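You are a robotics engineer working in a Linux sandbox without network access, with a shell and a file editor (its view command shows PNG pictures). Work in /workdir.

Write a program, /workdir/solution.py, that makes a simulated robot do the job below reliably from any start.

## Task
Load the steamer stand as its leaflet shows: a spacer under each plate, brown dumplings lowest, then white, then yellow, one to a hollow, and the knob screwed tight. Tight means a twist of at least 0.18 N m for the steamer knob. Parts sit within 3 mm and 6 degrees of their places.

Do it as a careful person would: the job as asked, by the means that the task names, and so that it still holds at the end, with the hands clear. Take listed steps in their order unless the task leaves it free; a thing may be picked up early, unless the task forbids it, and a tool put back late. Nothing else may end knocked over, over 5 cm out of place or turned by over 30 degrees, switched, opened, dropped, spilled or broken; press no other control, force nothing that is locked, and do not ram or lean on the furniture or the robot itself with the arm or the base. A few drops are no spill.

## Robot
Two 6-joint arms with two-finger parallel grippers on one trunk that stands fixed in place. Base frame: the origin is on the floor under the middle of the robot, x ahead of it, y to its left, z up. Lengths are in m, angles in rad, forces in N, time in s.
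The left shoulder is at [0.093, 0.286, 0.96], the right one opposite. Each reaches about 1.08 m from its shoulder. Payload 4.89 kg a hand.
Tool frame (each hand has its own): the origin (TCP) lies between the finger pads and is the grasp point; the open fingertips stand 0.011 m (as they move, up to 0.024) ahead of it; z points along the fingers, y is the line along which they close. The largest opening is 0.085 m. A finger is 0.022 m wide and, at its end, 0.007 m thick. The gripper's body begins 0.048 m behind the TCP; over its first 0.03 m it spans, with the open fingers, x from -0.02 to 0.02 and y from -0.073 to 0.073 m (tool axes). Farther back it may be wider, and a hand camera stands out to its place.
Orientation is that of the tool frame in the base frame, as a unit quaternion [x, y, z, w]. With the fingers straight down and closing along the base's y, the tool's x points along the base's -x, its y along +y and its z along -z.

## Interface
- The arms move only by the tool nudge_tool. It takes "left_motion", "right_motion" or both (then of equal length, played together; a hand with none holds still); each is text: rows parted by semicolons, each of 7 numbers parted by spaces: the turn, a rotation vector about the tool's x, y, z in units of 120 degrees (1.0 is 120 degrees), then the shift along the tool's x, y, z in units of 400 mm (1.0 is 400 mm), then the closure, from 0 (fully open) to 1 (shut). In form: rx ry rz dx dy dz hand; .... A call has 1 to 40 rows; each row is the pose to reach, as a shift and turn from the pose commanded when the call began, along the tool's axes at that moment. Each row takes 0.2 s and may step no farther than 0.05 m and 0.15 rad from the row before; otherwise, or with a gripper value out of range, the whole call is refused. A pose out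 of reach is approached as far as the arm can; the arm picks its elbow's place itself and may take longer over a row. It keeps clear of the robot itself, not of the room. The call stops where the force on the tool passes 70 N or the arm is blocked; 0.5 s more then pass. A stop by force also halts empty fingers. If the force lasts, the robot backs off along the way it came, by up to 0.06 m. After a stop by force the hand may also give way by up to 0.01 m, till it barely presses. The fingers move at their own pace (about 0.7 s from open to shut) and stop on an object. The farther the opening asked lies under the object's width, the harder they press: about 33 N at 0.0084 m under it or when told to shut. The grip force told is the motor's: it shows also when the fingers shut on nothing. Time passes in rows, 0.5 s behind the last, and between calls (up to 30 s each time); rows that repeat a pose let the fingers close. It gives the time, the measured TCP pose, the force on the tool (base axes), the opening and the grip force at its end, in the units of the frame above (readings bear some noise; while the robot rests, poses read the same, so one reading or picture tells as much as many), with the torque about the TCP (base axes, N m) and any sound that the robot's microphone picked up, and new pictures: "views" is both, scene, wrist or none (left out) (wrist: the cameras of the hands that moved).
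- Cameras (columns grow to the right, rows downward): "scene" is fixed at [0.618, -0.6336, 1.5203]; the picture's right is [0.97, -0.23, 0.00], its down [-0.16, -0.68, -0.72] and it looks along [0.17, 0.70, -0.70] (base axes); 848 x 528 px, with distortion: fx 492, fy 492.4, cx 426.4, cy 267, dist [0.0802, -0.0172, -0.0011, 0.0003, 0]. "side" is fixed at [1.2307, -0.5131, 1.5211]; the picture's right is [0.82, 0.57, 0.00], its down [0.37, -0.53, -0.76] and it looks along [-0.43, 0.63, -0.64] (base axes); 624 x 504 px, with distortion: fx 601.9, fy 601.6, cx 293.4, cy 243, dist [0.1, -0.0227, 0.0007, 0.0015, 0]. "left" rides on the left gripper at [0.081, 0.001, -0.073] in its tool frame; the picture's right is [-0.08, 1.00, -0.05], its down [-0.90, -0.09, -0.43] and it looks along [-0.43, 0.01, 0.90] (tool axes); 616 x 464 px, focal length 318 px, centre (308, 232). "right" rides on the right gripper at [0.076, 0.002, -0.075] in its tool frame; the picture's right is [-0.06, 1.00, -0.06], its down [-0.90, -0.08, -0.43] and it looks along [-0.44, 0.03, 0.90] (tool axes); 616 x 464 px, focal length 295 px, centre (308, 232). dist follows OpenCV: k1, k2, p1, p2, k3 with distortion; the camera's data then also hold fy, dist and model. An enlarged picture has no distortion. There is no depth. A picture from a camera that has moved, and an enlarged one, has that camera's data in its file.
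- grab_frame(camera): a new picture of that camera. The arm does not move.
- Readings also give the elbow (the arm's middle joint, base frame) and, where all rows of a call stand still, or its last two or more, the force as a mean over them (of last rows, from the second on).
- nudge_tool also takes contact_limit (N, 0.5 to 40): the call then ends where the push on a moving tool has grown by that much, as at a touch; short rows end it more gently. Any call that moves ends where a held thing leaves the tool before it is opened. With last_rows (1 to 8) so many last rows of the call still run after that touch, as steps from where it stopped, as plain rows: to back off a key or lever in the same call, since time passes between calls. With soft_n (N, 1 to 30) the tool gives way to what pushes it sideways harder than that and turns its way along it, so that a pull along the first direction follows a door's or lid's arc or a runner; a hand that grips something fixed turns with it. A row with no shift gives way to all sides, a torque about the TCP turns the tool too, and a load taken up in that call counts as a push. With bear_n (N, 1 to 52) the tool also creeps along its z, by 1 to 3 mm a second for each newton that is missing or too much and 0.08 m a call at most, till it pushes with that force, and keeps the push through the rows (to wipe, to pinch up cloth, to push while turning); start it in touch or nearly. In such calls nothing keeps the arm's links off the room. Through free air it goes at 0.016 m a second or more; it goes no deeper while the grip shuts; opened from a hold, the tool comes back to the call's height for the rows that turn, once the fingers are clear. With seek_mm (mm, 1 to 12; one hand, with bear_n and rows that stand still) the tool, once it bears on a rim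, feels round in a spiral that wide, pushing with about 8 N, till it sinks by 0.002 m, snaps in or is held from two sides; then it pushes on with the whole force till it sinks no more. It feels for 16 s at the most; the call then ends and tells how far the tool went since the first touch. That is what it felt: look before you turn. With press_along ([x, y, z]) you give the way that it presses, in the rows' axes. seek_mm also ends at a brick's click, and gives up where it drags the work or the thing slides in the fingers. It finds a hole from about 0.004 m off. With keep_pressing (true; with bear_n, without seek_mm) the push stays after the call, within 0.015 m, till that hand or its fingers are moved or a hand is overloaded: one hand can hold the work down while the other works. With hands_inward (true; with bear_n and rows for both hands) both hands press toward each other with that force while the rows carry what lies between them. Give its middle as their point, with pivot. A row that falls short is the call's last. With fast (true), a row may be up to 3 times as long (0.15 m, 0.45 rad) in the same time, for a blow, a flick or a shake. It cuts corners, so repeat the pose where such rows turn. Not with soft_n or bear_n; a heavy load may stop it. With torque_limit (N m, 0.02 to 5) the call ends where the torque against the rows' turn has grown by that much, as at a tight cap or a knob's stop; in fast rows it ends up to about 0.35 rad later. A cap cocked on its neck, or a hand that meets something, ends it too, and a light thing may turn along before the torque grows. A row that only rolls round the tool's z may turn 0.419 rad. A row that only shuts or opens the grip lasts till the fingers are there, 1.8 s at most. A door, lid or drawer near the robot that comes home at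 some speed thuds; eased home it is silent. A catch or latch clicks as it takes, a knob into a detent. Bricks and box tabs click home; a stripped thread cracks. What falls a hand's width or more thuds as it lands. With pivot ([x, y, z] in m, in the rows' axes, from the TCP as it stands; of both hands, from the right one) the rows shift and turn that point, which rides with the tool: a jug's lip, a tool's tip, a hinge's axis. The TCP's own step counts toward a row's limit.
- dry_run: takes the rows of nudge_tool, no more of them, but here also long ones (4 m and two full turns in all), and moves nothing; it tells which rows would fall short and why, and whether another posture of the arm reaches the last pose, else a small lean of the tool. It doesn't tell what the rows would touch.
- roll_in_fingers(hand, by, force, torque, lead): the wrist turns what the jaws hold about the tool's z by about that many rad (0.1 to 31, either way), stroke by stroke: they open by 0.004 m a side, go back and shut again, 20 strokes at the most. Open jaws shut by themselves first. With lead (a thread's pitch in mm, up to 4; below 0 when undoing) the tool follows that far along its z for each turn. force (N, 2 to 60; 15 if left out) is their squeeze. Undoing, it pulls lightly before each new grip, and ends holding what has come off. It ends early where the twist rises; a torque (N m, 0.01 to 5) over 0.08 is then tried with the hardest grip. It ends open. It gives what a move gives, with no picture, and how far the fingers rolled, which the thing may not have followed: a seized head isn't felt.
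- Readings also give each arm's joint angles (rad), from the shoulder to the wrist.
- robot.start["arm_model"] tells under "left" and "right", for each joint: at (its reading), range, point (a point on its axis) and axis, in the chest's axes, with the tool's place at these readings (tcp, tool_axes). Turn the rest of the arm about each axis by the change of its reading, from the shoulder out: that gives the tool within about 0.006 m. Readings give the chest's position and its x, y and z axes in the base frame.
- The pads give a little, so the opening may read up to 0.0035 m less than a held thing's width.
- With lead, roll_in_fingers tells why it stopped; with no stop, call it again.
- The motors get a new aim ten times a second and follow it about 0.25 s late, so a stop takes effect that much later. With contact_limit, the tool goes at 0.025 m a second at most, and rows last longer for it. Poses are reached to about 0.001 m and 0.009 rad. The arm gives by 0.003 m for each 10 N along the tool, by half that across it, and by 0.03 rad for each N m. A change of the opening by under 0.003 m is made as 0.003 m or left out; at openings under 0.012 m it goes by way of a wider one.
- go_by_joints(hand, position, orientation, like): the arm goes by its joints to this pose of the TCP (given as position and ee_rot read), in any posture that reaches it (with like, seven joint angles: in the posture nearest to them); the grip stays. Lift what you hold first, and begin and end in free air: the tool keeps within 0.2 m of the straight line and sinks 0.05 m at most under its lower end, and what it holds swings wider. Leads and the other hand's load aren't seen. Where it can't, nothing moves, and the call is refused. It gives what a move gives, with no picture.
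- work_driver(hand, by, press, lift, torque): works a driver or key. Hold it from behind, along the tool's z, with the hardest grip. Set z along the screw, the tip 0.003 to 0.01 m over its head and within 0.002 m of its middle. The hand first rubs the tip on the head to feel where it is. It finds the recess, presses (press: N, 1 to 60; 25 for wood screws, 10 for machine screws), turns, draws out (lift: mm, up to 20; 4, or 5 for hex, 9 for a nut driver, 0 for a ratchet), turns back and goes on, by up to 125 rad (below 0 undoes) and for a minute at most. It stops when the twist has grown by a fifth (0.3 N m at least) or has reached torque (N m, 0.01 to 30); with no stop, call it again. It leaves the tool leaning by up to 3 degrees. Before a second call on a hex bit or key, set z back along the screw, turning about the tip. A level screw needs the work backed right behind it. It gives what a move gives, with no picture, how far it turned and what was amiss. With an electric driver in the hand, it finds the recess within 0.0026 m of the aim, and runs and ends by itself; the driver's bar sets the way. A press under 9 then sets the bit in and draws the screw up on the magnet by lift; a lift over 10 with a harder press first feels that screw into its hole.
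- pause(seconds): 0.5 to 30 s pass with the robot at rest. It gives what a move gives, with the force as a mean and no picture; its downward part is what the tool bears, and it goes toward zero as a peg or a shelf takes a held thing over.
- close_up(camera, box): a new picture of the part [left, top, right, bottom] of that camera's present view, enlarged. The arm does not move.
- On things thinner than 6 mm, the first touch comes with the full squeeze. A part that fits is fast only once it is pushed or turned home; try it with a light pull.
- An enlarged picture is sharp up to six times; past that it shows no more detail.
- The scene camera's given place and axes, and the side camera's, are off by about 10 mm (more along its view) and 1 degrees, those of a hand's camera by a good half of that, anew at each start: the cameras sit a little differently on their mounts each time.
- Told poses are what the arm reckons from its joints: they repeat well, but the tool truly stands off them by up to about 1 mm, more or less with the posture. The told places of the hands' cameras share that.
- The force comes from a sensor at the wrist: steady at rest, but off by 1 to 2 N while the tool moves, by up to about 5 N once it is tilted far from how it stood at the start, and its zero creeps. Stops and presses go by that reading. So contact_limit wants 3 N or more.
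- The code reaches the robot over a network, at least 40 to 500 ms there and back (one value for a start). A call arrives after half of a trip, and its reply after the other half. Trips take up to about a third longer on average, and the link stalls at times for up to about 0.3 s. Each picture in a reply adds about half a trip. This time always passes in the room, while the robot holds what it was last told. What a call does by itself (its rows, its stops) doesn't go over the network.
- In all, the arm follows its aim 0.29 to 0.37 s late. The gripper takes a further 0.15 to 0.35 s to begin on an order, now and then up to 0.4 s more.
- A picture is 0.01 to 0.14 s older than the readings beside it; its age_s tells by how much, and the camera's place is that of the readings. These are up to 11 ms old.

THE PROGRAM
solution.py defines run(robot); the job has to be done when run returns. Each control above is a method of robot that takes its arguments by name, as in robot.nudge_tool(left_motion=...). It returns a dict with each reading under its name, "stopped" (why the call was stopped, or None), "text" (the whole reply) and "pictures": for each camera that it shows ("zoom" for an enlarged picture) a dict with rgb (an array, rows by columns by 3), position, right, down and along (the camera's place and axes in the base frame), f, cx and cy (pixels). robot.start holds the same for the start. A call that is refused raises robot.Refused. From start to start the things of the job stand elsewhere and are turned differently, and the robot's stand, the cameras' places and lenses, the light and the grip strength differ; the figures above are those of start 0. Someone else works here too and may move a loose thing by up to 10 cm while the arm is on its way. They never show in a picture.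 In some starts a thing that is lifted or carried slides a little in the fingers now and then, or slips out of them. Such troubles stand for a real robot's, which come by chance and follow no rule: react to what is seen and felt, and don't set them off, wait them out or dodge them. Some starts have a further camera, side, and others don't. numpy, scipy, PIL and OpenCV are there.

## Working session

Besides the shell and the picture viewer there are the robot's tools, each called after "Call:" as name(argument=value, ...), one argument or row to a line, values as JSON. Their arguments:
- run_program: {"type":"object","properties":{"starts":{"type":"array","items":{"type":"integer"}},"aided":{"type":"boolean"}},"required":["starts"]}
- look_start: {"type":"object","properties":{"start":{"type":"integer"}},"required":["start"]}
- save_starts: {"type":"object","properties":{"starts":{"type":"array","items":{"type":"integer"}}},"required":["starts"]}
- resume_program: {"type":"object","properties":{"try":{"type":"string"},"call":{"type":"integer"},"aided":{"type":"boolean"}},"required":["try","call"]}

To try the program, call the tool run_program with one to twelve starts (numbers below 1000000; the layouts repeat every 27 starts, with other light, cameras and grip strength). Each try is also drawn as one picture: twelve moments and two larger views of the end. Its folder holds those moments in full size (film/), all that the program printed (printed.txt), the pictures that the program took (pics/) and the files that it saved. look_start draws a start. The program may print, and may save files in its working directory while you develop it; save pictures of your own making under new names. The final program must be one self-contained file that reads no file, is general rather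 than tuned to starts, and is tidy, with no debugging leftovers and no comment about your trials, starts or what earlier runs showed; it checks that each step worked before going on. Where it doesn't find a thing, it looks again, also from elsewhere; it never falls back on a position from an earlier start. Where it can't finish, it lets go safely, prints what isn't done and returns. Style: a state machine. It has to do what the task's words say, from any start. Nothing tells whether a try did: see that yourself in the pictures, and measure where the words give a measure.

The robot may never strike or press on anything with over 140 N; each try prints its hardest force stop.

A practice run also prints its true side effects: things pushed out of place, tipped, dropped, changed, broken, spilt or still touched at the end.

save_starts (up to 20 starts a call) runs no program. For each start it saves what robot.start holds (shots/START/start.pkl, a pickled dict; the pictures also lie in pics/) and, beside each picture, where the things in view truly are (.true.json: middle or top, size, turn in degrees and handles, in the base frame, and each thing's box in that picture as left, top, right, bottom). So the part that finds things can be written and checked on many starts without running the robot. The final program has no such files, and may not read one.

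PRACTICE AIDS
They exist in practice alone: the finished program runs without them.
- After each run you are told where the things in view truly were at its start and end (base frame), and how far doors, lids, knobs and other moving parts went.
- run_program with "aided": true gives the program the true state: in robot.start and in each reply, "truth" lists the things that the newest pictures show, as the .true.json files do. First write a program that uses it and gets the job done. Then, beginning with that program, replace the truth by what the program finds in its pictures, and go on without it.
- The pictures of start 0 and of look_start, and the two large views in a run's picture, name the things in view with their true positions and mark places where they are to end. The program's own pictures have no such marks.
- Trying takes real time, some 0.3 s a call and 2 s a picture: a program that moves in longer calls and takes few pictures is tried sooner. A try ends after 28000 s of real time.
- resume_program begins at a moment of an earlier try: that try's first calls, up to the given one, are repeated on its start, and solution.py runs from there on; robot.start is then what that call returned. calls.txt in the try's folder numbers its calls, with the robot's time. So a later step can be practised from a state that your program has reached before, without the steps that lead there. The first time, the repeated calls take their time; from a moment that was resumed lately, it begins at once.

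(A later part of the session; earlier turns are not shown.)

```bash
cd /workdir/dev; cat src/30_fit.py src/40_over.py
```

```text
# ---------------------------------------------------------------- fitting shapes to pictures

POINTING_ERROR, FAR = 0.002, 0.4


def visible(points, picture, things, padding=0.0):
    """Which points the picture shows, unhidden by the things and by the fingers with that padding on their pads."""
    seen = picture.shows(points, 4)
    for arm, told, gap in picture.hands:
        to_tool = arm.calibrated(told).inverse()
        eye = to_tool.map(picture.pose.at)
        boxes = np.concatenate([finger_boxes(opening) for opening in {gap, max(gap - 2 * padding, 0)}])
        cuts = (boxes - eye)[..., None] / (to_tool.map(points) - eye + 1e-12).T
        enter, leave = cuts.min(1).max(1), cuts.max(1).min(1)
        seen &= ~np.any((enter < leave) & (enter < 0.99) & (leave > 0), 0)
    for thing in things:
        if seen.any():
            seen[seen] = ~thing.hides(points[seen], picture.pose.at)
    return seen


def colours_of(thing, picture, others):
    """The colours that the picture shows just within the thing's outline, as logarithms against the table's."""
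    points = thing.middle + 0.75 * (thing.outline(picture)[0] - thing.middle)
    columns, rows = np.round(picture.project(points[visible(points, picture, others)])).astype(int).T
    return log_colours(cv2.blur(picture.rgb, (3, 3))[rows, columns]) - picture.cast - picture.arm.table_colour


def edge_field(logs):
    """Edges as complex numbers of length up to one, at twice the angle of their normals."""
    smooth = cv2.GaussianBlur(logs, (0, 0), 0.8)
    x, y = (cv2.Sobel(smooth, -1, 1 - k, k, scale=1 / 8) for k in (0, 1))
    xx, yy, xy = (cv2.transform(product, np.ones((1, 3))) for product in (x * x, y * y, x * y))
    return (xx - yy + 2j * xy) * (1 / (xx + yy + 0.05 ** 2))


@functools.lru_cache(24)
def shrunk_edges(picture, shrink):
    small = cv2.resize(picture.rgb, None, fx=shrink, fy=shrink, interpolation=cv2.INTER_AREA)
    return np.pad(edge_field(log_colours(small)), 1)


def freedoms(slide=0.0, rise=0.0, tip=0.0, spin=0.0, grow=0.0, axes=np.eye(3)):
    """How far a fit may move things along and about the axes, as rows of shift, turn and growth."""
    rows = np.diag(np.r_[np.ones(2) * slide, rise, np.ones(2) * tip, spin, grow])
    rows[:, :3], rows[:, 3:6] = rows[:, :3] @ axes.T, rows[:, 3:6] @ axes.T
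    return rows[norm(rows) > 0]


class Fit:
    """Moves things, as one body, till their outlines lie on the edges in the pictures.

    rows: the freedoms; others: things that may hide them; starts: other poses of the first thing to begin from.
    Afterwards, thing is the first of them as fitted, and quality the share of the outlines that was found.
    A close-up from far off has two freedoms of its own, for the way that its camera points.
    """

    def __init__(self, things, pictures, rows, others=(), starts=None):
        far = [p for p in pictures if p.focal * POINTING_ERROR > 1 and norm(things[0].middle - p.pose.at) > FAR]
        rows = np.r_[np.zeros((2 * len(far), 7)), rows]
        self.pointing = {p: np.eye(len(rows), 2, -2 * k) * p.focal * POINTING_ERROR for k, p in enumerate(far)}
        self.pictures, self.rows, self.others = pictures, rows, list(others)
        self.random, self.quality = np.random.default_rng(0), 0.0
        size = max(thing.extent for thing in things)
        sweeps = norm(rows[:, :3]) + size * (norm(rows[:, 3:6]) + rows[:, 6])
        blur, outcomes = min(sweeps.max() / 4, size / 12, 2.5 * MM), []
        for start in starts or [things[0].pose]:
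            self.given = [thing.at_pose(start @ things[0].pose.inverse() @ thing.pose) for thing in things]
            self.values = np.zeros(len(rows))
            outcomes.append((self.search(blur, np.inf), self.given, self.values))
        _, self.given, self.values = max(outcomes, key=lambda outcome: outcome[0])
        density = max((picture.pixels_per_metre(things[0].middle) for picture in pictures), default=1)
        finest = max(things[0].shape.detail, 0.7 / density)
        while blur > 1.5 * finest:
            blur = max(blur / 2.2, finest)
            self.search(blur, 4.5 * blur)
        for reach in (3 * finest, 1.5 * finest):
            self.refine(reach)
        self.things = self.moved()
        self.thing = self.things[0]

    def likelihood(self):
        """The quality, lessened where the pictures do not show the thing's colour. Steel may mirror any."""
        thing, matches = self.thing, []
        if thing.shape.tone is STEEL:
            return self.quality
        for picture in self.pictures:
            logs = colours_of(thing, picture, self.others)
            if len(logs) > 8:
                matches.append(np.median(likeness(logs, picture.arm.tones.get(thing.shape, thing.shape.tone))))
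        return self.quality * min(np.median(matches or [0]) / 0.25, 1)

    def moved(self):
        change, pivot = self.values @ self.rows, self.given[0].middle
        return [Thing(thing.shape, thing.pose.turned(turn(change[3:6]), pivot).shifted(change[:3]),
                      thing.scale * (1 + change[6])) for thing in self.given]

    def outlines(self):
        """For each picture: the outline's pixels, its normals, and how the pixels follow the values."""
        things = self.moved()
        for picture in self.pictures:
            points, normals = map(np.concatenate, zip(*(thing.outline(picture) for thing in things)))
            seen = visible(points, picture, things + self.others, things[0].shape.soft * 7 * MM)
            if seen.sum() >= 12:
                points, pixels = points[seen], picture.project(points[seen])
                flow = (self.rows[:, None, :3] + cross(self.rows[:, None, 3:6], points - things[0].middle)
                        + self.rows[:, None, 6:] * (points - things[0].pose.at))
                slopes = (picture.project(points + 1e-3 * flow) - pixels) / 1e-3
                if picture in self.pointing:
                    pixels += self.values @ self.pointing[picture]
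                    slopes += self.pointing[picture][:, None]
                yield picture, picture.pixels_per_metre(points.mean(0)), pixels, normals[seen], slopes

    def search(self, blur, span):
        """A narrowing random search, which moves the outlines by about span at most, for their best
        agreement with the edges at that blur. Returns this agreement."""
        views, count = [], len(self.rows)
        stiffness = np.eye(count)
        for picture, density, pixels, normals, slopes in self.outlines():
            shrink = 0.8 ** np.clip(np.round(np.log(blur * density) / np.log(1.25)), 0, 15)
            some = slice(None, None, len(pixels) // 200 + 1)
            views.append((shrunk_edges(picture, shrink), (pixels[some] + 0.5) * shrink + 1,
                          (normals[some] @ (1, -1j)) ** 2, slopes[:, some] * shrink))
            across = np.sum(slopes * normals, 2) / (density * span)
            stiffness += across @ across.T / (len(pixels) * len(self.pictures))
        amounts, directions = np.linalg.eigh(stiffness)
        basis = (directions / np.sqrt(amounts)).T
        trials = self.random.uniform(-1, 1, (min(50 * 2 ** count, 1200), count))
        trials[0] = 0
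        for scatter in np.geomspace(0.25, 0.02, 3 + count):
            steps = trials @ basis
            scores = -0.5 * norm(self.values + steps) ** 2
            for field, pixels, normals, slopes in views:
                spots = (pixels + np.tensordot(steps, slopes, 1)).astype(int)
                rows, columns = (np.clip(spots[..., 1 - k], 0, field.shape[k] - 1) for k in (0, 1))
                scores += (field[rows, columns] @ normals).real
            best = trials[np.argsort(-scores)[:10]]
            trials = np.repeat(best, 16, 0)
            trials = np.where(self.random.random(trials.shape) < 0.3 / count,
                              self.random.uniform(-1, 1, trials.shape),
                              trials + self.random.normal(0, scatter, trials.shape))
            trials = np.concatenate([best, trials])
        self.values = self.values + best[0] @ basis
        return scores.max() / (20 + sum(len(pixels) for _, pixels, _, _ in views))

    def refine(self, reach):
        """Draws the outlines to the nearest edges, to a fraction of a pixel."""
        parts = []
        for picture, density, pixels, normals, slopes in self.outlines():
            offsets, strengths = nearest_edges(picture, pixels, normals, max(reach * density, 1.5))
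            noise = norm(np.array([0.5, 0.0004 * picture.focal, self.given[0].shape.detail * density]))
            parts.append((np.sum(slopes * normals, 2).T / noise, offsets / noise, strengths))
        if parts:
            slopes, offsets, strengths = map(np.concatenate, zip(*parts))
            step = np.zeros(len(self.values))
            for _ in range(6):
                weighted = slopes.T * 0.3 * strengths / (1 + (offsets - slopes @ step) ** 2 / 2)
                step = np.linalg.solve(weighted @ slopes + np.eye(len(step)), weighted @ offsets - self.values)
            self.values = self.values + step
            self.quality = np.mean(strengths / (1 + (offsets - slopes @ step) ** 4 / 16))


def nearest_edges(picture, pixels, normals, reach):
    """How far along each normal the likeliest edge lies, and how clear it is, from 0 to 1."""
    stride = max(reach / 6, 1)
    steps = np.arange(-np.ceil(reach / stride) - 2, np.ceil(reach / stride) + 3) * stride
    smooth = cv2.GaussianBlur(picture.rgb.astype(np.float32) + 12, (0, 0), min(0.5 + reach / 6, 1.5) * stride)
    spots = (pixels[:, None] + steps[:, None] * normals[:, None]).astype(np.float32)
    slope = np.stack([cv2.remap(cv2.Sobel(smooth, -1, 1 - k, k, scale=stride / 8), spots, None, cv2.INTER_LINEAR)
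                      for k in (0, 1)], -1) @ (1, 1j) * (normals @ (1, -1j))[:, None, None]
    slope /= np.maximum(cv2.remap(smooth, spots, None, cv2.INTER_LINEAR).mean(1, keepdims=True), 1)
    across, along = norm(slope.real), norm(slope.imag)
    before, peak, after = across[:, :-2], across[:, 1:-1], across[:, 2:]
    clear = (peak > np.maximum(before, after)) * peak ** 2 / (peak ** 2 + 4 * along[:, 1:-1] ** 2 + 0.02 ** 2)
    best = np.argmax(clear * peak ** 0.25 * np.exp(-0.5 * (steps[1:-1] / reach) ** 2), 1)
    chosen = np.arange(len(pixels)), best
    return (steps[best + 1] + stride * np.clip(peak_offset(before[chosen], peak[chosen], after[chosen]), -1, 1),
            clear[chosen])


def find_flat(ball, pictures, others, floor):
    """The white dumpling, turned so that its flat foot is where its outlines fall short of circles.

    Where they do not tell, its height over the floor does.
    """
    grazing, weights = [], []
    for picture in pictures:
        sight, density = unit(ball.waist - picture.pose.at), picture.pixels_per_metre(ball.waist)
        spokes = heading(np.arange(0, 360, 4) * DEG) @ swing(UP, sight).T
        ring = ball.waist + 0.96 * ball.radius * spokes
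        pixels = picture.project(ring)
        normals = unit(pixels - picture.project(ball.waist))
        offsets, strengths = nearest_edges(picture, pixels, normals, 2.5 * MM * density)
        weights.append(strengths ** 2 * visible(ring, picture, others))
        terms, dents = np.c_[normals, np.ones(len(ring))], np.zeros(len(ring))
        for _ in range(12):
            weighted = terms.T * weights[-1] / (1 + (dents / np.where(dents < 0, 0.1 * MM, 0.5 * MM)) ** 2)
            circle = terms @ np.linalg.solve(weighted @ terms + 0.1 * np.eye(3), weighted @ offsets)
            dents = (offsets - circle) / density
        limb = ball.waist + (ball.radius + dents[:, None]) * spokes
        grazing.append(limb + np.arange(-10, 11)[:, None, None] * MM * sight)

    def misfit(thing):
        misses = np.abs(thing.distance(np.concatenate(grazing, 1)).min(0)) / MM
        height = abs(thing.lowest - floor + thing.lies * 0.7 * MM) / MM
        return np.concatenate(weights) @ np.minimum(misses, 1) ** 2 + min(height, 2) ** 2 + 0.5 * thing.pose.tilt

    return min((ball.at_pose(ball.pointed(direction)) for direction in all_directions(800)), key=misfit)


# ---------------------------------------------------------------- finding things on the table

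class Overview:
    """Several pictures laid over each other as seen from above."""

    def __init__(self, pictures, table):
        self.pictures, self.table, self.grid = pictures, table, Grid(1.5 * MM)
        self.table_colours = [np.median(log_colours(p.rgb)[table_mask(p, table)], 0) for p in pictures]
        self.weights = []
        for picture in pictures:
            ground = picture.on_level(pixel_grid(picture)[2::4, 2::4], table)
            nearness = np.exp(-(norm(ground - picture.pose.at) / 0.45) ** 3)
            weight = nearness * visible(ground.reshape(-1, 3), picture, []).reshape(nearness.shape)
            self.weights.append(cv2.erode(weight.astype(np.float32), np.ones((5, 5)), borderValue=0))

    def table_colour(self, arm):
        return np.median([colour for colour, p in zip(self.table_colours, self.pictures) if p.arm is arm], 0)

    @functools.lru_cache(4)
    def blend(self, height, feature=lambda logs: logs):
        """The weighted mean of a feature of the pictures, on the level so high over the table."""
        total, weights = 0, 0.01
        for picture, colour, weight in zip(self.pictures, self.table_colours, self.weights):
            layer = np.dstack([log_colours(picture.rgb) - colour, cv2.resize(weight, picture.rgb.shape[1::-1])])
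            flat = self.grid.from_above(picture, layer, self.table + height)
            total += np.atleast_3d(feature(flat[..., :3])) * flat[..., 3:]
            weights += flat[..., 3:]
        return np.squeeze(total / weights)

    def ring_votes(self, edges, radius):
        """How well a circle of that radius about each cell lies on the edges."""
        steps = np.arange(-np.ceil(radius / self.grid.cell) - 3, np.ceil(radius / self.grid.cell) + 4)
        offsets = steps + 1j * steps[:, None]
        ring = np.exp(-(np.abs(offsets) - radius / self.grid.cell) ** 2)
        kernel = ring / ring.sum() * np.exp(2j * np.angle(offsets))
        return sum(cv2.filter2D(part(edges).copy(), -1, part(kernel).copy()) for part in (np.real, np.imag))

    def peaks(self, votes, apart, count):
        """The places of the best cells, best first."""
        best = votes >= ndimage.maximum_filter(votes, 2 * int(apart / self.grid.cell) + 1)
        return self.grid.places[best][np.argsort(-votes[best])[:count]]

    def nearest_pictures(self, point, things):
        showing = [picture for picture in self.pictures if visible(point[None], picture, things)[0]]
        return sorted(showing, key=lambda picture: norm(picture.pose.at - point))[:5]

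    def scale(self):
        """The size of the set against its nominal one, by the rims of the plates."""
        rims = self.blend(12 * MM, edge_field)
        sizes = np.arange(0.85, 1.15, 0.014)
        votes = (self.ring_votes(rims, size * PLATE.radius) for size in sizes)
< truncated lines 264-293 >
...0):
                logs = colours_of(thing, picture, [other for other in things if other is not thing])
                samples.setdefault(thing.shape, []).extend(tones(logs))
        return {shape: np.median(values, 0) for shape, values in samples.items() if len(values) > 200}

    def surfaces(self):
        """Where the table lies bare, and where the tray's leaf is."""
        def bare(logs):
            hue = cv2.blur(np.diff(logs), (3, 3))
            return (norm(hue) < 0.105) & (logs.mean(2) < 0.6)

        def leaf(logs):
            return tones(logs) @ (0, -1.5, 1) > 0.25

        tray = np.zeros(self.grid.size[::-1], np.uint8)
        green = largest_patch(self.blend(4 * MM, leaf) > 0.5)
        if green.any():
            corners = cv2.boxPoints(cv2.minAreaRect(cv2.findNonZero(green.astype(np.uint8))))
            cv2.fillConvexPoly(tray, np.round(corners).astype(np.int32), 1)
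        return largest_patch(self.blend(0, bare) > 0.4), tray > 0


def largest_patch(mask):
    labels, count = ndimage.label(cv2.medianBlur(mask.astype(np.uint8), 5))
    return labels == 1 + np.argmax(np.bincount(labels.ravel())[1:]) if count else labels > 0


LOADING_ORDER = [shape for dumpling in DUMPLINGS for shape in (SPACER, PLATE, *[dumpling] * 4)] + [KNOB]
LEAF_HEIGHT, TRAY_HEIGHT, TRAY_BORDER = 4 * MM, 9 * MM, 24 * MM
CLEARLY_SEEN, SEEN = 0.47, 0.33
SEAT_TOLERANCE = 2.6 * MM


def all_directions(count):
    return [np.sqrt(1 - z * z) * heading(2.4 * k) + z * UP for k, z in enumerate(np.linspace(1, -1, count))]


class Bench:
    """What is known of the table: the stand with what is on it (stack), and the loose things.

    doubtful: the loose things of which it is not sure how they lie.
    """

    def __init__(self, table):
        self.table, self.scale, self.stack, self.loose, self.doubtful = table, None, [], [], set()
        self.grid = self.relief = self.room = None

    @property
    def stand(self):
        return self.stack[0]

    @property
    def crown(self):
        """The highest plate on the stand, or the stand itself."""
        return [thing for thing in self.stack if thing.shape in (STAND, PLATE)][-1]

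    def things(self, without=()):
        return [thing for thing in self.stack + self.loose if thing not in without]

    def is_on_stand(self, thing):
        return norm(level(thing.middle - self.stand.middle)) < self.crown.radius

    def is_sheltered(self, thing):
        """Whether it lies under the plates on the stand, wholly or in part."""
        return (thing.middle[2] < self.crown.lowest and thing.shape not in (STAND, PLATE)
                and norm(level(thing.middle - self.stand.middle)) < self.crown.radius + thing.radius)

    def is_on_rod(self, thing):
        return norm(level(thing.middle - self.stand.middle)) < 5 * MM

    def still_to_load(self):
        shapes = list(LOADING_ORDER)
        for thing in self.stack[1:]:
            shapes.remove(thing.shape)
        return shapes

    def is_hidden(self, thing, eye):
        return any(other.hides(thing.top[None] - 5 * MM * UP, eye)[0] for other in self.things(without=[thing]))

    def open_dumplings(self):
        return [thing for thing in self.stack if thing.shape.soft and thing.lowest > self.crown.lowest]

    def hollows(self):
        return self.crown.pose.map(HOLLOWS * self.scale)

    def seats(self):
        """Where the foot of the next thing may go."""
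        if self.still_to_load()[0].soft:
            return [seat for seat in self.hollows() if all(norm(t.pose.at - seat) > 10 * MM for t in self.stack)]
        height = COLLAR_HEIGHT * self.scale + sum(t.height for t in self.stack if t.shape in (SPACER, PLATE))
        return [self.stand.pose.at + height * UP]

    def next_seated(self):
        return [Thing(self.still_to_load()[0], Pose(seat, self.crown.pose.axes), self.scale) for seat in self.seats()]

    def take_stock(self, pictures, expected=()):
        """Adds to the stack what the pictures show on the next seats, up to the knob.

        A white dumpling counts only where one is expected, since one that fell there may be any way up.
        """
        while len(self.still_to_load()) > 1:
            for guess in self.next_seated():
                quality, seen = self.identify(guess, pictures, 2 * MM)
                offset = norm(seen.pose.at - guess.pose.at)
                if any(norm(thing.middle - guess.middle) < 10 * MM for thing in expected):
                    quality, offset = quality + 0.1, offset - guess.shape.soft * 2.5 * MM
                elif guess.shape is WHITE:
                    continue
                if quality > guess.shape.clear and offset < SEAT_TOLERANCE:
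                    self.stack.append(seen if seen.shape.soft else seen.at_pose(Pose(guess.pose.at, seen.pose.axes)))
                    break
            else:
                return

    def recount(self, pictures):
        """Takes stock, and makes sure again of the dumplings that lie open."""
        self.loose = []
        self.take_stock(pictures)
        open_ones = self.open_dumplings()
        self.stack = self.things(without=open_ones)
        self.take_stock(pictures, open_ones)

    def knob_on_rod(self, pictures):
        """The knob as the pictures show it on the rod, however far it is screwed down; or None."""
        if self.still_to_load() != [KNOB]:
            return None
        guess = Thing(KNOB, Pose(self.seats()[0] + 4 * MM * UP), self.scale)
        fit = Fit([guess], pictures, freedoms(slide=3 * MM, rise=6 * MM), self.stack)
        return fit.thing if fit.quality > CLEARLY_SEEN else None

    def follow_stand(self, pictures, newest=()):
        """Fits the stack anew near where it was, with the newest things on it; returns whether it is there."""
        stack, rows = [*self.stack, *newest], freedoms(slide=6 * MM, spin=(self.crown.shape is PLATE) * 6 * DEG)
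        fit = Fit(stack, pictures, rows, self.things(without=stack))
        if fit.quality > STAND.clear:
            for thing, seen in zip(stack, fit.things):
                thing.pose = seen.pose
        return fit.quality > STAND.clear

    def ground(self, point):
        """The height of the table or the tray's leaf under the point."""
        cell = self.grid.index(point)
        return self.table + (self.room[cell] >= 0) * min(self.relief[cell], LEAF_HEIGHT * self.scale)

    def floor(self, point, things):
        """The lowest level at which something may rest at the point, among these things."""
        return max([self.ground(point)] + [
            thing.pose.at[2] + 3 * MM * self.scale for thing in things if thing.shape in (STAND, PLATE)
            and thing.pose.at[2] < point[2] and norm(level(point - thing.middle)) < 0.9 * thing.radius])

    def survey(self, overview):
        """Finds the things that are still to be loaded."""
        knob = self.knob_on_rod(overview.nearest_pictures(self.stand.top, []))
        self.grid, self.loose, self.doubtful = overview.grid, [knob] if knob else [], set()
        bare, leaf = overview.surfaces()
        for find, shape in itertools.product((self.find_loose, self.find_fallen), (PLATE, *DUMPLINGS, SPACER, KNOB)):
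            if self.missing(shape) > 0:
                self.chart(bare, leaf)
                find(overview, shape)
        self.chart(bare, leaf)

    def chart(self, bare, leaf):
        """Maps how high the tray and what stands behind the free table rise, and how far they are."""
        def distance_to(mask):
            return self.grid.cell * cv2.distanceTransform((~mask).astype(np.uint8), cv2.DIST_L2, 5)

        tray = distance_to(leaf) < TRAY_BORDER * self.scale
        known = bare | tray | self.covered_by(self.things(), 4 * MM)
        known = distance_to(distance_to(known) > 0.03) > 0.03
        holes, _ = ndimage.label(~known)
        known |= np.bincount(holes.ravel())[holes] * self.grid.cell ** 2 < 0.03
        self.relief = (3 * distance_to(known) * (self.grid.places[..., 0] > 0.8)
                       + self.scale * np.where(leaf, LEAF_HEIGHT, tray * TRAY_HEIGHT))
        self.room = distance_to(tray | ~known) - distance_to(known)

    def find_stand(self, overview):
        """Finds the stack anywhere on the table, be the next plate on it or not."""
        first, self.scale = not self.stack, self.scale or overview.scale()
        known = self.stack or [Thing(STAND, Pose(UP * self.table), self.scale)]
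        stacks, fits = [(known, known[0] if first else self.crown)], []
        if self.still_to_load()[0] is PLATE:
            stacks += [(known + [plate], plate) for plate in self.next_seated()]
        for stack, crown in stacks:
            votes = overview.votes(crown.shape, self.scale, crown.pose.at[2] - self.table)
            rows = freedoms(slide=6 * MM, spin=(crown.shape is PLATE) * 9 * DEG, grow=first * 0.02)
            starts = stack[0].spins(90 * DEG, (15 if crown.shape is PLATE else 90) * DEG)
            for place in overview.peaks(votes, 0.04, 3):
                shift = np.r_[place - crown.pose.at[:2], 0]
                fits.append(Fit(stack, overview.nearest_pictures(crown.middle + shift, []), rows,
                                starts=[start.shifted(shift) for start in starts]))
        best = max(fits, key=lambda fit: fit.quality)
        if best.quality < SEEN:
            raise Setback("the stand is not seen")
        self.stack, self.scale = best.things[:len(known)], best.thing.scale

    def missing(self, shape):
        return self.still_to_load().count(shape) - sum(thing.shape is shape for thing in self.loose)

    def vacant(self, point):
        """Whether no known thing is at the point. Of a plate, only the hub counts."""
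        return all(norm(thing.middle - point) > 0.022 if thing.shape is PLATE else thing.distance(point) > 3 * MM
                   for thing in self.things())

    def guesses(self, overview, shape, region, lift=0.0, fallen=False):
        """The thing, upright, at each vacant place of the region that looks like it; the likeliest first."""
        votes = overview.votes(shape, self.scale, lift, fallen) * region
        for place in overview.peaks(votes, shape.radius, 50):
            guess = Thing(shape, Pose((*place, self.ground(place) + lift)), self.scale)
            if region[self.grid.index(place)] and self.vacant(guess.middle):
                yield guess

    def covered_by(self, things, margin=0.0):
        return np.any([self.grid.within(thing.radius + margin, thing.middle) for thing in things], 0)

    def find_loose(self, overview, shape):
        """Adds the things of that shape which are clearly seen to stand on the table or the tray."""
        region = (self.room > -0.02 - 1.5 * shape.radius) & ~self.covered_by(self.things())
        for guess in itertools.islice(self.guesses(overview, shape, region), self.missing(shape) + 6):
            quality, seen = self.identify(guess, overview.nearest_pictures(guess.middle, self.stack), 8 * MM)
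            if quality > CLEARLY_SEEN and self.vacant(seen.middle):
                self.loose.append(seen)
            if not self.missing(shape):
                break

    def find_fallen(self, overview, shape):
        """Adds, as doubtful, whatever may be one of the missing things, however it lies on the table or the stand."""
        on_stand, found = self.covered_by([self.crown]), []
        on_table = (self.room > -0.02 - 1.5 * shape.radius) & ~on_stand
        for region, lift in ((on_table, 0.0), (on_stand, self.crown.pose.at[2] + 8 * MM - self.table)):
            for guess in itertools.islice(self.guesses(overview, shape, region, lift, fallen=True), 5):
                found.append(self.identify_fallen(guess, overview.nearest_pictures(guess.top, self.stack)[:4]))
        self.add_doubtful(found)

    def find_sheltered(self, pictures, shape):
        """Adds, as doubtful, whatever may be one of the missing things under the plates on the stand."""
        found = []
        for radius, step in ((0.052, 30), (0.078, 20)):
            for spoke in heading(np.arange(0, 360, step) * DEG):
                guess = Thing(shape, Pose(self.stand.pose.at + self.scale * radius * spoke + 4 * MM * UP), self.scale)
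                showing = [picture for picture in pictures if visible(guess.middle[None], picture, self.stack)[0]
                           and (picture.pose.at - self.stand.middle) @ spoke > 0]
                found.append(self.identify_fallen(guess, showing))
        self.add_doubtful(found)

    def add_doubtful(self, sightings):
        for quality, seen in sorted(sightings, key=lambda sighting: -sighting[0]):
            if self.missing(seen.shape) > -2 and quality > SEEN and self.vacant(seen.middle):
                self.loose.append(seen)
                self.doubtful.add(seen)

    def scrutinise(self, guess, pictures):
        """Tells from close-ups how surely the thing is there, and how it stands or lies."""
        others = self.things(without=[guess])
        quality, seen = self.identify_fallen(guess, pictures)
        floor = self.floor(seen.middle, others)
        if guess.shape is WHITE and quality > CLEARLY_SEEN:
            seen = find_flat(seen, pictures, others, floor)
            if seen.lies:
                return quality, seen
        standing = self.identify(guess.at_pose(Pose(level(guess.middle) + UP * floor)), pictures, 10 * MM)
        return max((quality, seen), (standing[0] + 0.06, standing[1]), key=lambda sighting: sighting[0])

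    def identify_fallen(self, guess, pictures):
        """Like identify, for a thing that may lie any way."""
        others = self.things(without=[guess])
        starts = guess.spins(90 * DEG, 15 * DEG) if guess.shape is PLATE else [
            guess.pointed(direction) for direction in [guess.pose.axis] + all_directions(40)]
        rough = Fit([guess], pictures, freedoms(10 * MM, 6 * MM, 12 * DEG, 12 * DEG), others, starts).thing
        sightings = []
        for pose in (rough.pose, rough.pointed(-rough.pose.axis)):
            if guess.shape in MAY_BE_UPSIDE_DOWN or pose.axis[2] >= 0:
                rows = freedoms(2.5 * MM, 2.5 * MM, 10 * DEG, 5 * DEG, axes=pose.axes)
                fit = Fit([rough.at_pose(pose)], pictures, rows, others)
                afloat = min(fit.thing.lowest - self.floor(fit.thing.middle, others), 3 * MM)
                sightings.append((fit.likelihood() - 0.03 * max(abs(afloat) / MM - 1, 0), fit.thing))
        return max(sightings, key=lambda sighting: sighting[0])

    def identify(self, guess, pictures, doubt):
        """Looks for the thing near the guess; returns how surely it is there, and the thing as it lies."""
        rows = freedoms(slide=doubt, spin=(guess.shape is PLATE) * 9 * DEG)
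        starts = guess.spins(90 * DEG, 15 * DEG) if guess.shape is PLATE else None
        fit = Fit([guess], pictures, rows, self.things(without=[guess]), starts)
        return fit.likelihood(), fit.thing
```

```bash
cd /workdir/dev; sed -n 50,86p src/40_over.py; cat src/50_plan.py
```

```text
        """The size of the set against its nominal one, by the rims of the plates."""
        rims = self.blend(12 * MM, edge_field)
        sizes = np.arange(0.85, 1.15, 0.014)
        votes = (self.ring_votes(rims, size * PLATE.radius) for size in sizes)
        return sizes[np.argmax([v[self.grid.index(self.peaks(v, 0.06, 3))].sum() for v in votes])]

    def votes(self, shape, scale, lift=0.0, fallen=False):
        """How much each cell looks like the middle of such a thing, so high over the table."""
        height, *radii = MM * scale * np.array({
            STAND: (4, 67.5), PLATE: (12, 78), SPACER: (10, 11) if fallen else (24, 10, 4.6),
            KNOB: (15 if fallen else 28, 15.2)}.get(shape, (16, 17.6)))
        edges = self.blend(lift + height, edge_field)
        votes = np.mean([self.ring_votes(edges, radius) for radius in radii], 0)
        if fallen or shape.tone is not STEEL:
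            colours = self.blend(lift + height)
            if shape is KNOB:
                colours = colours - cv2.GaussianBlur(np.minimum(colours.mean(2), 0.2), (0, 0), 25)[..., None]
            spot, about = (cv2.GaussianBlur(likeness(colours, shape.tone), (0, 0), share * radii[0] / self.grid.cell)
                           for share in (0.35, 1.5))
            votes += 0.9 * (spot - about)
        return votes

    def rough_dumplings(self, scale):
        """The twelve likeliest dumplings, told apart by their rank in green over blue."""
        places = self.peaks(np.max([self.votes(shape, scale) for shape in DUMPLINGS], 0), WHITE.radius, 12)
        colours = cv2.blur(self.blend(16 * MM * scale), (7, 7))[self.grid.index(places)]
        return [Thing((WHITE, BROWN, YELLOW)[rank // 4], Pose((*places[k], self.table + LEAF_HEIGHT)), scale)
                for rank, k in enumerate(np.argsort(tones(colours)[:, 2]))]

    def tones_seen(self, arm, things):
        """The tone that each shape among the things has in that arm's camera."""
        samples = {}
        for thing, picture in itertools.product(things, self.pictures):
            if picture.arm is arm and picture.shows(thing.middle, 10):
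                logs = colours_of(thing, picture, [other for other in things if other is not thing])
                samples.setdefault(thing.shape, []).extend(tones(logs))
        return {shape: np.median(values, 0) for shape, values in samples.items() if len(values) > 200}


# ---------------------------------------------------------------- planning

HOVER = 0.06
ELBOW_ROOM = 0.07
FINGER_PLAY = 5 * MM
HOLLOW_DEPTH = 9.4 * MM
OVERREACH = 1.1 * MM
WELL_SEATED = 2 * MM
ANY_LEAN = np.array([0, 15, -15, 28, -28, 36, -37, 45, -45, -52, -58]) * DEG


@dataclasses.dataclass
class Errand:
    """One arm takes a thing to one of the seats, which are on the stand if it loads, else on the table.

    If it slides, the thing is not lifted.
    """
    arm: Arm
    thing: Thing
    pick: Pose
    seats: list
    loads: bool
    slides: bool = False


def loading_leans(shape):
    """The leans of the hand against the thing's axis at which it can be loaded, best first."""
    if shape.soft:
        return np.array([0, 8, -8, 16, -16, 24, -24, 32]) * DEG
    return np.array([0] if shape is KNOB else [38, 35, 43]) * DEG


def grips(thing, leans):
    """Poses of the tool on the thing, each with a name for its kind and a cost.

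    The leans count from the thing's axis, or from the vertical if it lies.
    """
    bite = 9 * MM

    def pinching(point, axes):
        return Pose(point - axes[:, 2] * (fingertip(thing.width) - bite), axes)

    if thing.lies:
        for skew in np.arange(0, 360, 22.5 if thing.shape.soft else 180) * DEG:
            yaw = bearing(thing.pose.axis) + skew
            across = heading(yaw + 90 * DEG)
            centre = thing.waist + across * (thing.span(across).mean() - thing.waist @ across)
            for lean, rise in itertools.product(leans, np.array([0, 3, 6]) * MM):
                yield (pinching(centre + rise * UP, attitude(yaw, lean)), (thing, lean, skew, rise),
                       2 * rise / MM + 40 * abs(np.sin(skew)))
        return
    for lean, (rank, height) in itertools.product(leans, enumerate(thing.shape.grips * thing.scale)):
        corner = 0.011 * abs(np.sin(lean))
        tips = max(height, corner + 2.5 * MM) if thing.shape.soft else height + corner
        grip = pinching(UP * (tips + bite * np.cos(lean)), attitude(0, lean))
        for pose in thing.spins(2 * np.pi, (15 if thing.shape.soft else 10) * DEG):
            yield pose @ grip, (lean, height), (15 if thing.shape.soft else 6) * abs(lean - leans[0]) + 8 * rank


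def raised(pose, thing, floor):
    """The tool's pose, raised as far as keeps the fingertips, shut on the thing, off that level."""
    tips = pose.map(np.array([(side * 0.011, 0, fingertip(thing.width)) for side in (1, -1)]))
    return pose.shifted(UP * max(floor + 1.5 * MM - tips[:, 2].min(), 0))


class Planner:
    """Chooses grips, places and routes at which the arms keep clear of everything known.

    failed: the picks that ended in a setback; others are preferred to them.
    """

    def __init__(self, body, bench):
        self.body, self.bench, self.failed = body, bench, []

    def clearances(self, balls, things, from_above=True):
        """How far the balls keep from the ground and from each thing near them."""
        points, radii, bench = balls[:, :3], balls[:, 3], self.bench
        ground = bench.table + np.minimum(bench.relief[bench.grid.index(points)], 0.32)
        gaps = [np.min(points[:, 2] - radii - ground)]
        middles = np.reshape([thing.middle for thing in things], (-1, 3))
        for thing, middle, distances in zip(things, middles, cdist(middles[:, :2], points[:, :2])):
            near = np.maximum(distances, points[:, 2] - middle[2]) - radii < thing.extent + 0.02
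            if near.any():
                passing = np.maximum(points[near], (-np.inf, -np.inf, from_above * thing.waist[2]))
                gaps.append(np.min(thing.distance(passing) - radii[near]))
        return np.array(gaps)

    def way_out(self, pick, thing):
        """The shift that draws the hand and the thing out from under the plates; none if it lies open."""
        way = unit(cross(pick.axes[:, 1], UP))
        way *= np.sign(way @ (thing.middle - self.bench.stand.middle))
        return self.bench.is_sheltered(thing) * (0.06 * way + 3 * MM * UP)

    def strain(self, arm, pose, thing, things, rise=HOVER, from_above=True):
        """The cost of having the hand at this pose, opened round the thing; infinite where it cannot be."""
        if pose.axis[2] > -0.5 or not (arm.reaches(pose) and arm.reaches(pose.shifted(rise * UP))):
            return np.inf
        gap = thing.width + 2 * FINGER_PLAY
        ahead = pose.shifted(pose.axis * (fingertip(thing.width) - fingertip(gap)))
        gaps = self.clearances(arm.balls(ahead, gap), things, from_above) / MM
        if gaps.min() < 0.5:
            return np.inf
        yaw = bearing(-pose.axes[:, 0])
        return np.sum(np.maximum(8 - gaps, 0) ** 2) / 6 + 1.2 * abs(wrap(yaw - arm.azimuth(pose)))

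    def picks(self, arm, thing, leans, things):
        """The grips that the arm can take: (cost, pose, kind of grip)."""
        bench, sheltered = self.bench, self.bench.is_sheltered(thing)
        in_hollow = thing.shape.soft and bench.crown.shape is PLATE and bench.is_on_stand(thing)
        for pose, kind, cost in grips(thing, leans) if norm(level(thing.middle - arm.base)) < 1.12 else ():
            if sheltered:
                pose, strain = self.reach_under(arm, pose, thing, things)
            else:
                pose = raised(pose, thing, bench.hollows()[0, 2] + HOLLOW_DEPTH * thing.scale) if in_hollow else pose
                strain = self.strain(arm, pose, thing, things)
            if strain < np.inf:
                yield cost + strain + 6 * sum(norm(pose.at - pick.at) < 0.01 and pose.axes[:, 0] @ pick.axes[:, 0] > 0.9
                                              for pick in self.failed), pose, kind

    def reach_under(self, arm, pose, thing, things):
        """The grip on a thing under the plates, less deep if need be, and its strain."""
        way = self.way_out(pose, thing)
        if not self.bench.is_sheltered(thing.at_pose(thing.pose.shifted(way))):
            for shortfall in (0, 4, 7):
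                pick = pose.shifted(shortfall * MM * unit(way))
                strain = 3 * shortfall + self.strain(arm, pick, thing, things, from_above=False)
                if strain < np.inf:
                    return pick, strain + self.strain(arm, pick.shifted(way), thing, things)
        return pose, np.inf

    def set_down(self, errand, hold, target):
        """The tool's pose that has the held thing at the target pose, and the pose it comes down from."""
        thing, pose = errand.thing.at_pose(target), target @ hold.inverse()
        floor = thing.lowest + (errand.loads and thing.shape.soft) * HOLLOW_DEPTH * thing.scale
        over_rod = errand.loads and not thing.shape.soft
        pose = raised(pose.shifted(0.4 * MM * UP - over_rod * OVERREACH * level(pose.axis)), thing, floor)
        return pose, pose.shifted(UP * (self.bench.stand.top[2] + 8 * MM - target.at[2] if over_rod else 0.04))

    def placing(self, errand, hold):
        """The best pose for the held thing on one of its seats, with its cost.

        A plate goes in line with the one below, and a thing that is set aside goes upright, as far as the hand can.
        """
        thing, crown = errand.thing, self.bench.crown
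        things, best = self.bench.things(without=[thing]), (np.inf, None)
        if errand.loads:
            level_axes = crown.pose.righted().axes
            choices = ([(level_axes, 90, 0), (level_axes, 10, 20)] if thing.shape is crown.shape
                       else [(level_axes, 15, 0)])
        else:
            choices = [(turn(-np.sign(hold.axis[0]) * tilt * DEG * hold.axes[1]), 15, tilt)
                       for tilt in (0, 12, 25, 40, 60, 75, 88, 105) if thing.shape.radius < 0.03 or not tilt]
            choices += [((errand.pick @ hold).axes, 15, 120)]
        for axes, step, extra in choices:
            resting = Pose(-UP * thing.at_pose(Pose(np.zeros(3), axes)).lowest, axes)
            for seat, spin in itertools.product(errand.seats, np.arange(0, 360, step) * DEG):
                target = Pose(seat, turn(spin * UP)) @ resting
                pose, above = self.set_down(errand, hold, target)
                cost = extra + self.strain(errand.arm, pose, thing, things, above.at[2] + 0.02 - pose.at[2])
                if cost < best[0]:
                    best = cost, target
            if best[1]:
                break
        return best

    def errand(self, candidates, seats, loads):
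        """The cheapest way to take one of the things to one of the seats, or None."""
        options = []
        for arm, thing in itertools.product(self.body.arms, candidates):
            leans = loading_leans(thing.shape) if loads else ANY_LEAN
            stretch = 12 * norm(level(thing.middle - arm.base))
            options += [(cost + stretch, kind, Errand(arm, thing, pose, seats, loads))
                        for cost, pose, kind in self.picks(arm, thing, leans, self.bench.things(without=[thing]))]
        least, best, placings = np.inf, None, {}
        for cost, kind, errand in sorted(options, key=lambda option: option[0]):
            if cost >= least:
                break
            key = errand.arm, errand.pick if errand.thing.shape is PLATE and loads else kind
            if key not in placings:
                placings[key] = self.placing(errand, errand.pick.inverse() @ errand.thing.pose)[0]
            if cost + placings[key] < least:
                least, best = cost + placings[key], errand
        return best

    def free_spots(self, radius, things):
        """Places on the bare table with that much room about them."""
        bench = self.bench
        spots = np.array([(x, y, bench.table) for x in np.arange(0.5, 1, 0.015) for y in np.arange(-0.6, 0.5, 0.015)])
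        free = bench.room[bench.grid.index(spots)] > radius
        for thing in things:
            free &= norm(level(spots - thing.middle)) > radius + thing.radius + 0.06 * (thing.shape is STAND)
        return spots[free]

    def can_pick(self, arm, thing, things):
        return any(True for _ in self.picks(arm, thing, loading_leans(thing.shape), things))

    def loaded_stand(self, spot):
        """The stand and its highest plate, as they will be at that spot."""
        scale = self.bench.scale
        top_seat = spot + UP * scale * (COLLAR_HEIGHT + 3 * SPACER.height + 2 * PLATE.height)
        return [Thing(STAND, Pose(spot), scale), Thing(PLATE, Pose(top_seat), scale)]

    def stand_errand(self):
        """Moves the stand, or clears its place, if the arms can load it elsewhere with less handling; else None."""
        bench, stand, arms = self.bench, self.bench.stand, self.body.arms
        room = PLATE.radius * bench.scale + 0.012

        def awkwardness(arm, thing):
            plumb = thing.shape not in (SPACER, PLATE)
            if norm(level(thing.middle - arm.base)) > (0.99 if plumb else 1.05):
                return np.ones(len(spots))
            return np.interp(norm(level(spots - arm.base)), (0.84, 0.89) if plumb else (0.88, 1.06), (0, 1))

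        def in_the_way(thing):
            return elsewhere & (norm(level(spots - thing.middle)) < room + thing.radius)

        def hemmed_in(thing, k):
            things = bench.things(without=[stand, thing]) + self.loaded_stand(spots[k])
            return not in_the_way(thing)[k] and not any(self.can_pick(arm, thing, things) for arm in arms)

        spots = np.vstack([stand.pose.at, self.free_spots(room, [t for t in bench.loose if t.shape is PLATE])])
        elsewhere = np.arange(len(spots)) > 0
        reach = np.min([norm(level(spots - arm.base)) for arm in arms], 0)
        costs = 50 * (reach > 0.865) + 2 * norm(spots - spots[0]) + 0.6 * elsewhere
        for thing in bench.loose:
            costs += np.maximum(np.min([awkwardness(arm, thing) for arm in arms], 0), in_the_way(thing))
        options = [(costs[k] + sum((4 if thing.shape.soft else 1) * hemmed_in(thing, k) for thing in bench.loose), k)
                   for k in spread_out(spots, costs, 0.04, 10)]
        for _, k in sorted(options):
            hindrances = [thing for thing in bench.loose if in_the_way(thing)[k] or (not k and hemmed_in(thing, k))]
            if hindrances or not k:
                errand = next(filter(None, (self.aside_errand(thing, spots[k]) for thing in hindrances)), None)
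            else:
                errand = self.errand([stand], [spots[k]], loads=False)
            if errand or not k:
                return errand
        return None

    def aside_errand(self, thing, stand_spot, shunned=()):
        """Sets the thing down, away from the shunned ones, where it can be taken for a stand at that spot.

        Returns None if that cannot be done.
        """
        arms, things = self.body.arms, self.bench.things(without=[thing]) + self.loaded_stand(stand_spot)
        loader = min(arms, key=lambda arm: norm(stand_spot - arm.base))
        spots = self.free_spots(thing.radius + 0.025, things)
        for other in shunned:
            spots = spots[norm(level(spots - other.middle)) > thing.radius + ELBOW_ROOM + 0.01]
        costs = norm(spots - thing.middle) + sum(
            (8 if arm is loader else 2) * np.maximum(norm(level(spots - arm.base)) - 0.86, 0) for arm in arms)
        for k in spread_out(spots, costs, 0.05, 12):
            if self.can_pick(loader, thing.at_pose(Pose(spots[k])), things):
                errand = self.errand([thing], [spots[k]], loads=False)
                if errand:
                    return errand
        return None

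    def sliding_errand(self):
        """Slides a dumpling to the middle of its hollow; None if all lie well that can be reached."""
        for thing, seat in itertools.product(self.bench.open_dumplings(), self.bench.hollows()):
            errand = WELL_SEATED < norm(seat - thing.pose.at) < 10 * MM and self.errand([thing], [seat], loads=True)
            if errand:
                return dataclasses.replace(errand, slides=True)
        return None

    def next_errand(self):
        """Loads the next thing, or else stands it up, brings it into reach or takes a neighbour out of its way."""
        bench, shape = self.bench, self.bench.still_to_load()[0]
        strays = [thing for thing in bench.loose if bench.is_on_stand(thing)]
        candidates = strays[:1] or [thing for thing in bench.loose if thing.shape is shape]
        if not candidates:
            raise Setback(f"no loose {shape.name} is seen")
        ready = [thing for thing in candidates if thing.shape is shape and not thing.lies]
        by_way_of_table = len(strays) > (0 if shape is WHITE else 1)
        errand = None if by_way_of_table else self.errand(ready, bench.seats(), loads=True)
        for thing in candidates:
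            errand = errand or self.aside_errand(thing, bench.stand.pose.at)
        gaps = {thing: min(norm(level(thing.middle - wanted.middle)) for wanted in candidates) - thing.radius
                for thing in bench.loose if thing not in candidates}
        for thing in sorted(gaps, key=gaps.get):
            if gaps[thing] < ELBOW_ROOM:
                errand = errand or self.aside_errand(thing, bench.stand.pose.at, candidates)
        if not errand:
            raise Setback(f"no arm can take a {candidates[0].shape.name}")
        return errand

    def viewpoints(self, arm, thing, spot):
        """Poses of the hand from which its camera sees that spot of the thing at a slant, from several sides."""
        bench, poses = self.bench, []
        away = 0.14 if thing is bench.stand else 0.11 if bench.is_sheltered(thing) else 0.075
        for yaw in bearing(spot - arm.base) + np.linspace(-130, 130, 5 if away < 0.1 else 7) * DEG:
            for height in np.arange(0.08, 0.3, 0.025):
                lean = np.arctan2(away, height) - 24 * DEG
                pose = arm.within_reach(Pose(spot + height * UP - away * heading(yaw), attitude(yaw, lean)))
                if self.clearances(arm.balls(pose, FULL_GAP), bench.things()).min() > 0.018:
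                    poses.append(pose)
                    break
        return [pose for pose in poses if not bench.is_sheltered(thing)
                or level(spot - bench.stand.middle) @ (pose.at - bench.stand.middle) > 0.03 * away]

    def route(self, arm, goal, load=None, without=()):
        """Waypoints to the goal at the least height that is clear; load is the held thing in the tool's frame."""
        start, things = arm.pose(), self.bench.things(without)
        cargo = load.hull() if load else np.zeros((0, 3))

        def clear(pose):
            balls = np.r_[arm.balls(pose, max(arm.gap(), arm.opening)), np.c_[pose.map(cargo), np.zeros(len(cargo))]]
            return self.clearances(balls, things).min() > 15 * MM

        for height in max(start.at[2], goal.at[2]) + np.arange(0, 0.32, 0.016):
            ends = start.at_height(height), goal.at_height(height)
            if height > self.bench.table + 0.33 or all(map(clear, arm.path(ends, 0.02, ends[0]))):
                break
        return [ends[0], ends[0], ends[1], ends[1], goal]


def spread_out(spots, costs, apart, count):
    """The indices of the cheapest spots that lie at least so far apart."""
    chosen = []
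    for k in np.argsort(costs):
        if len(chosen) < count and all(norm(spots[k] - spots[other]) > apart for other in chosen):
            chosen.append(k)
    return chosen
```

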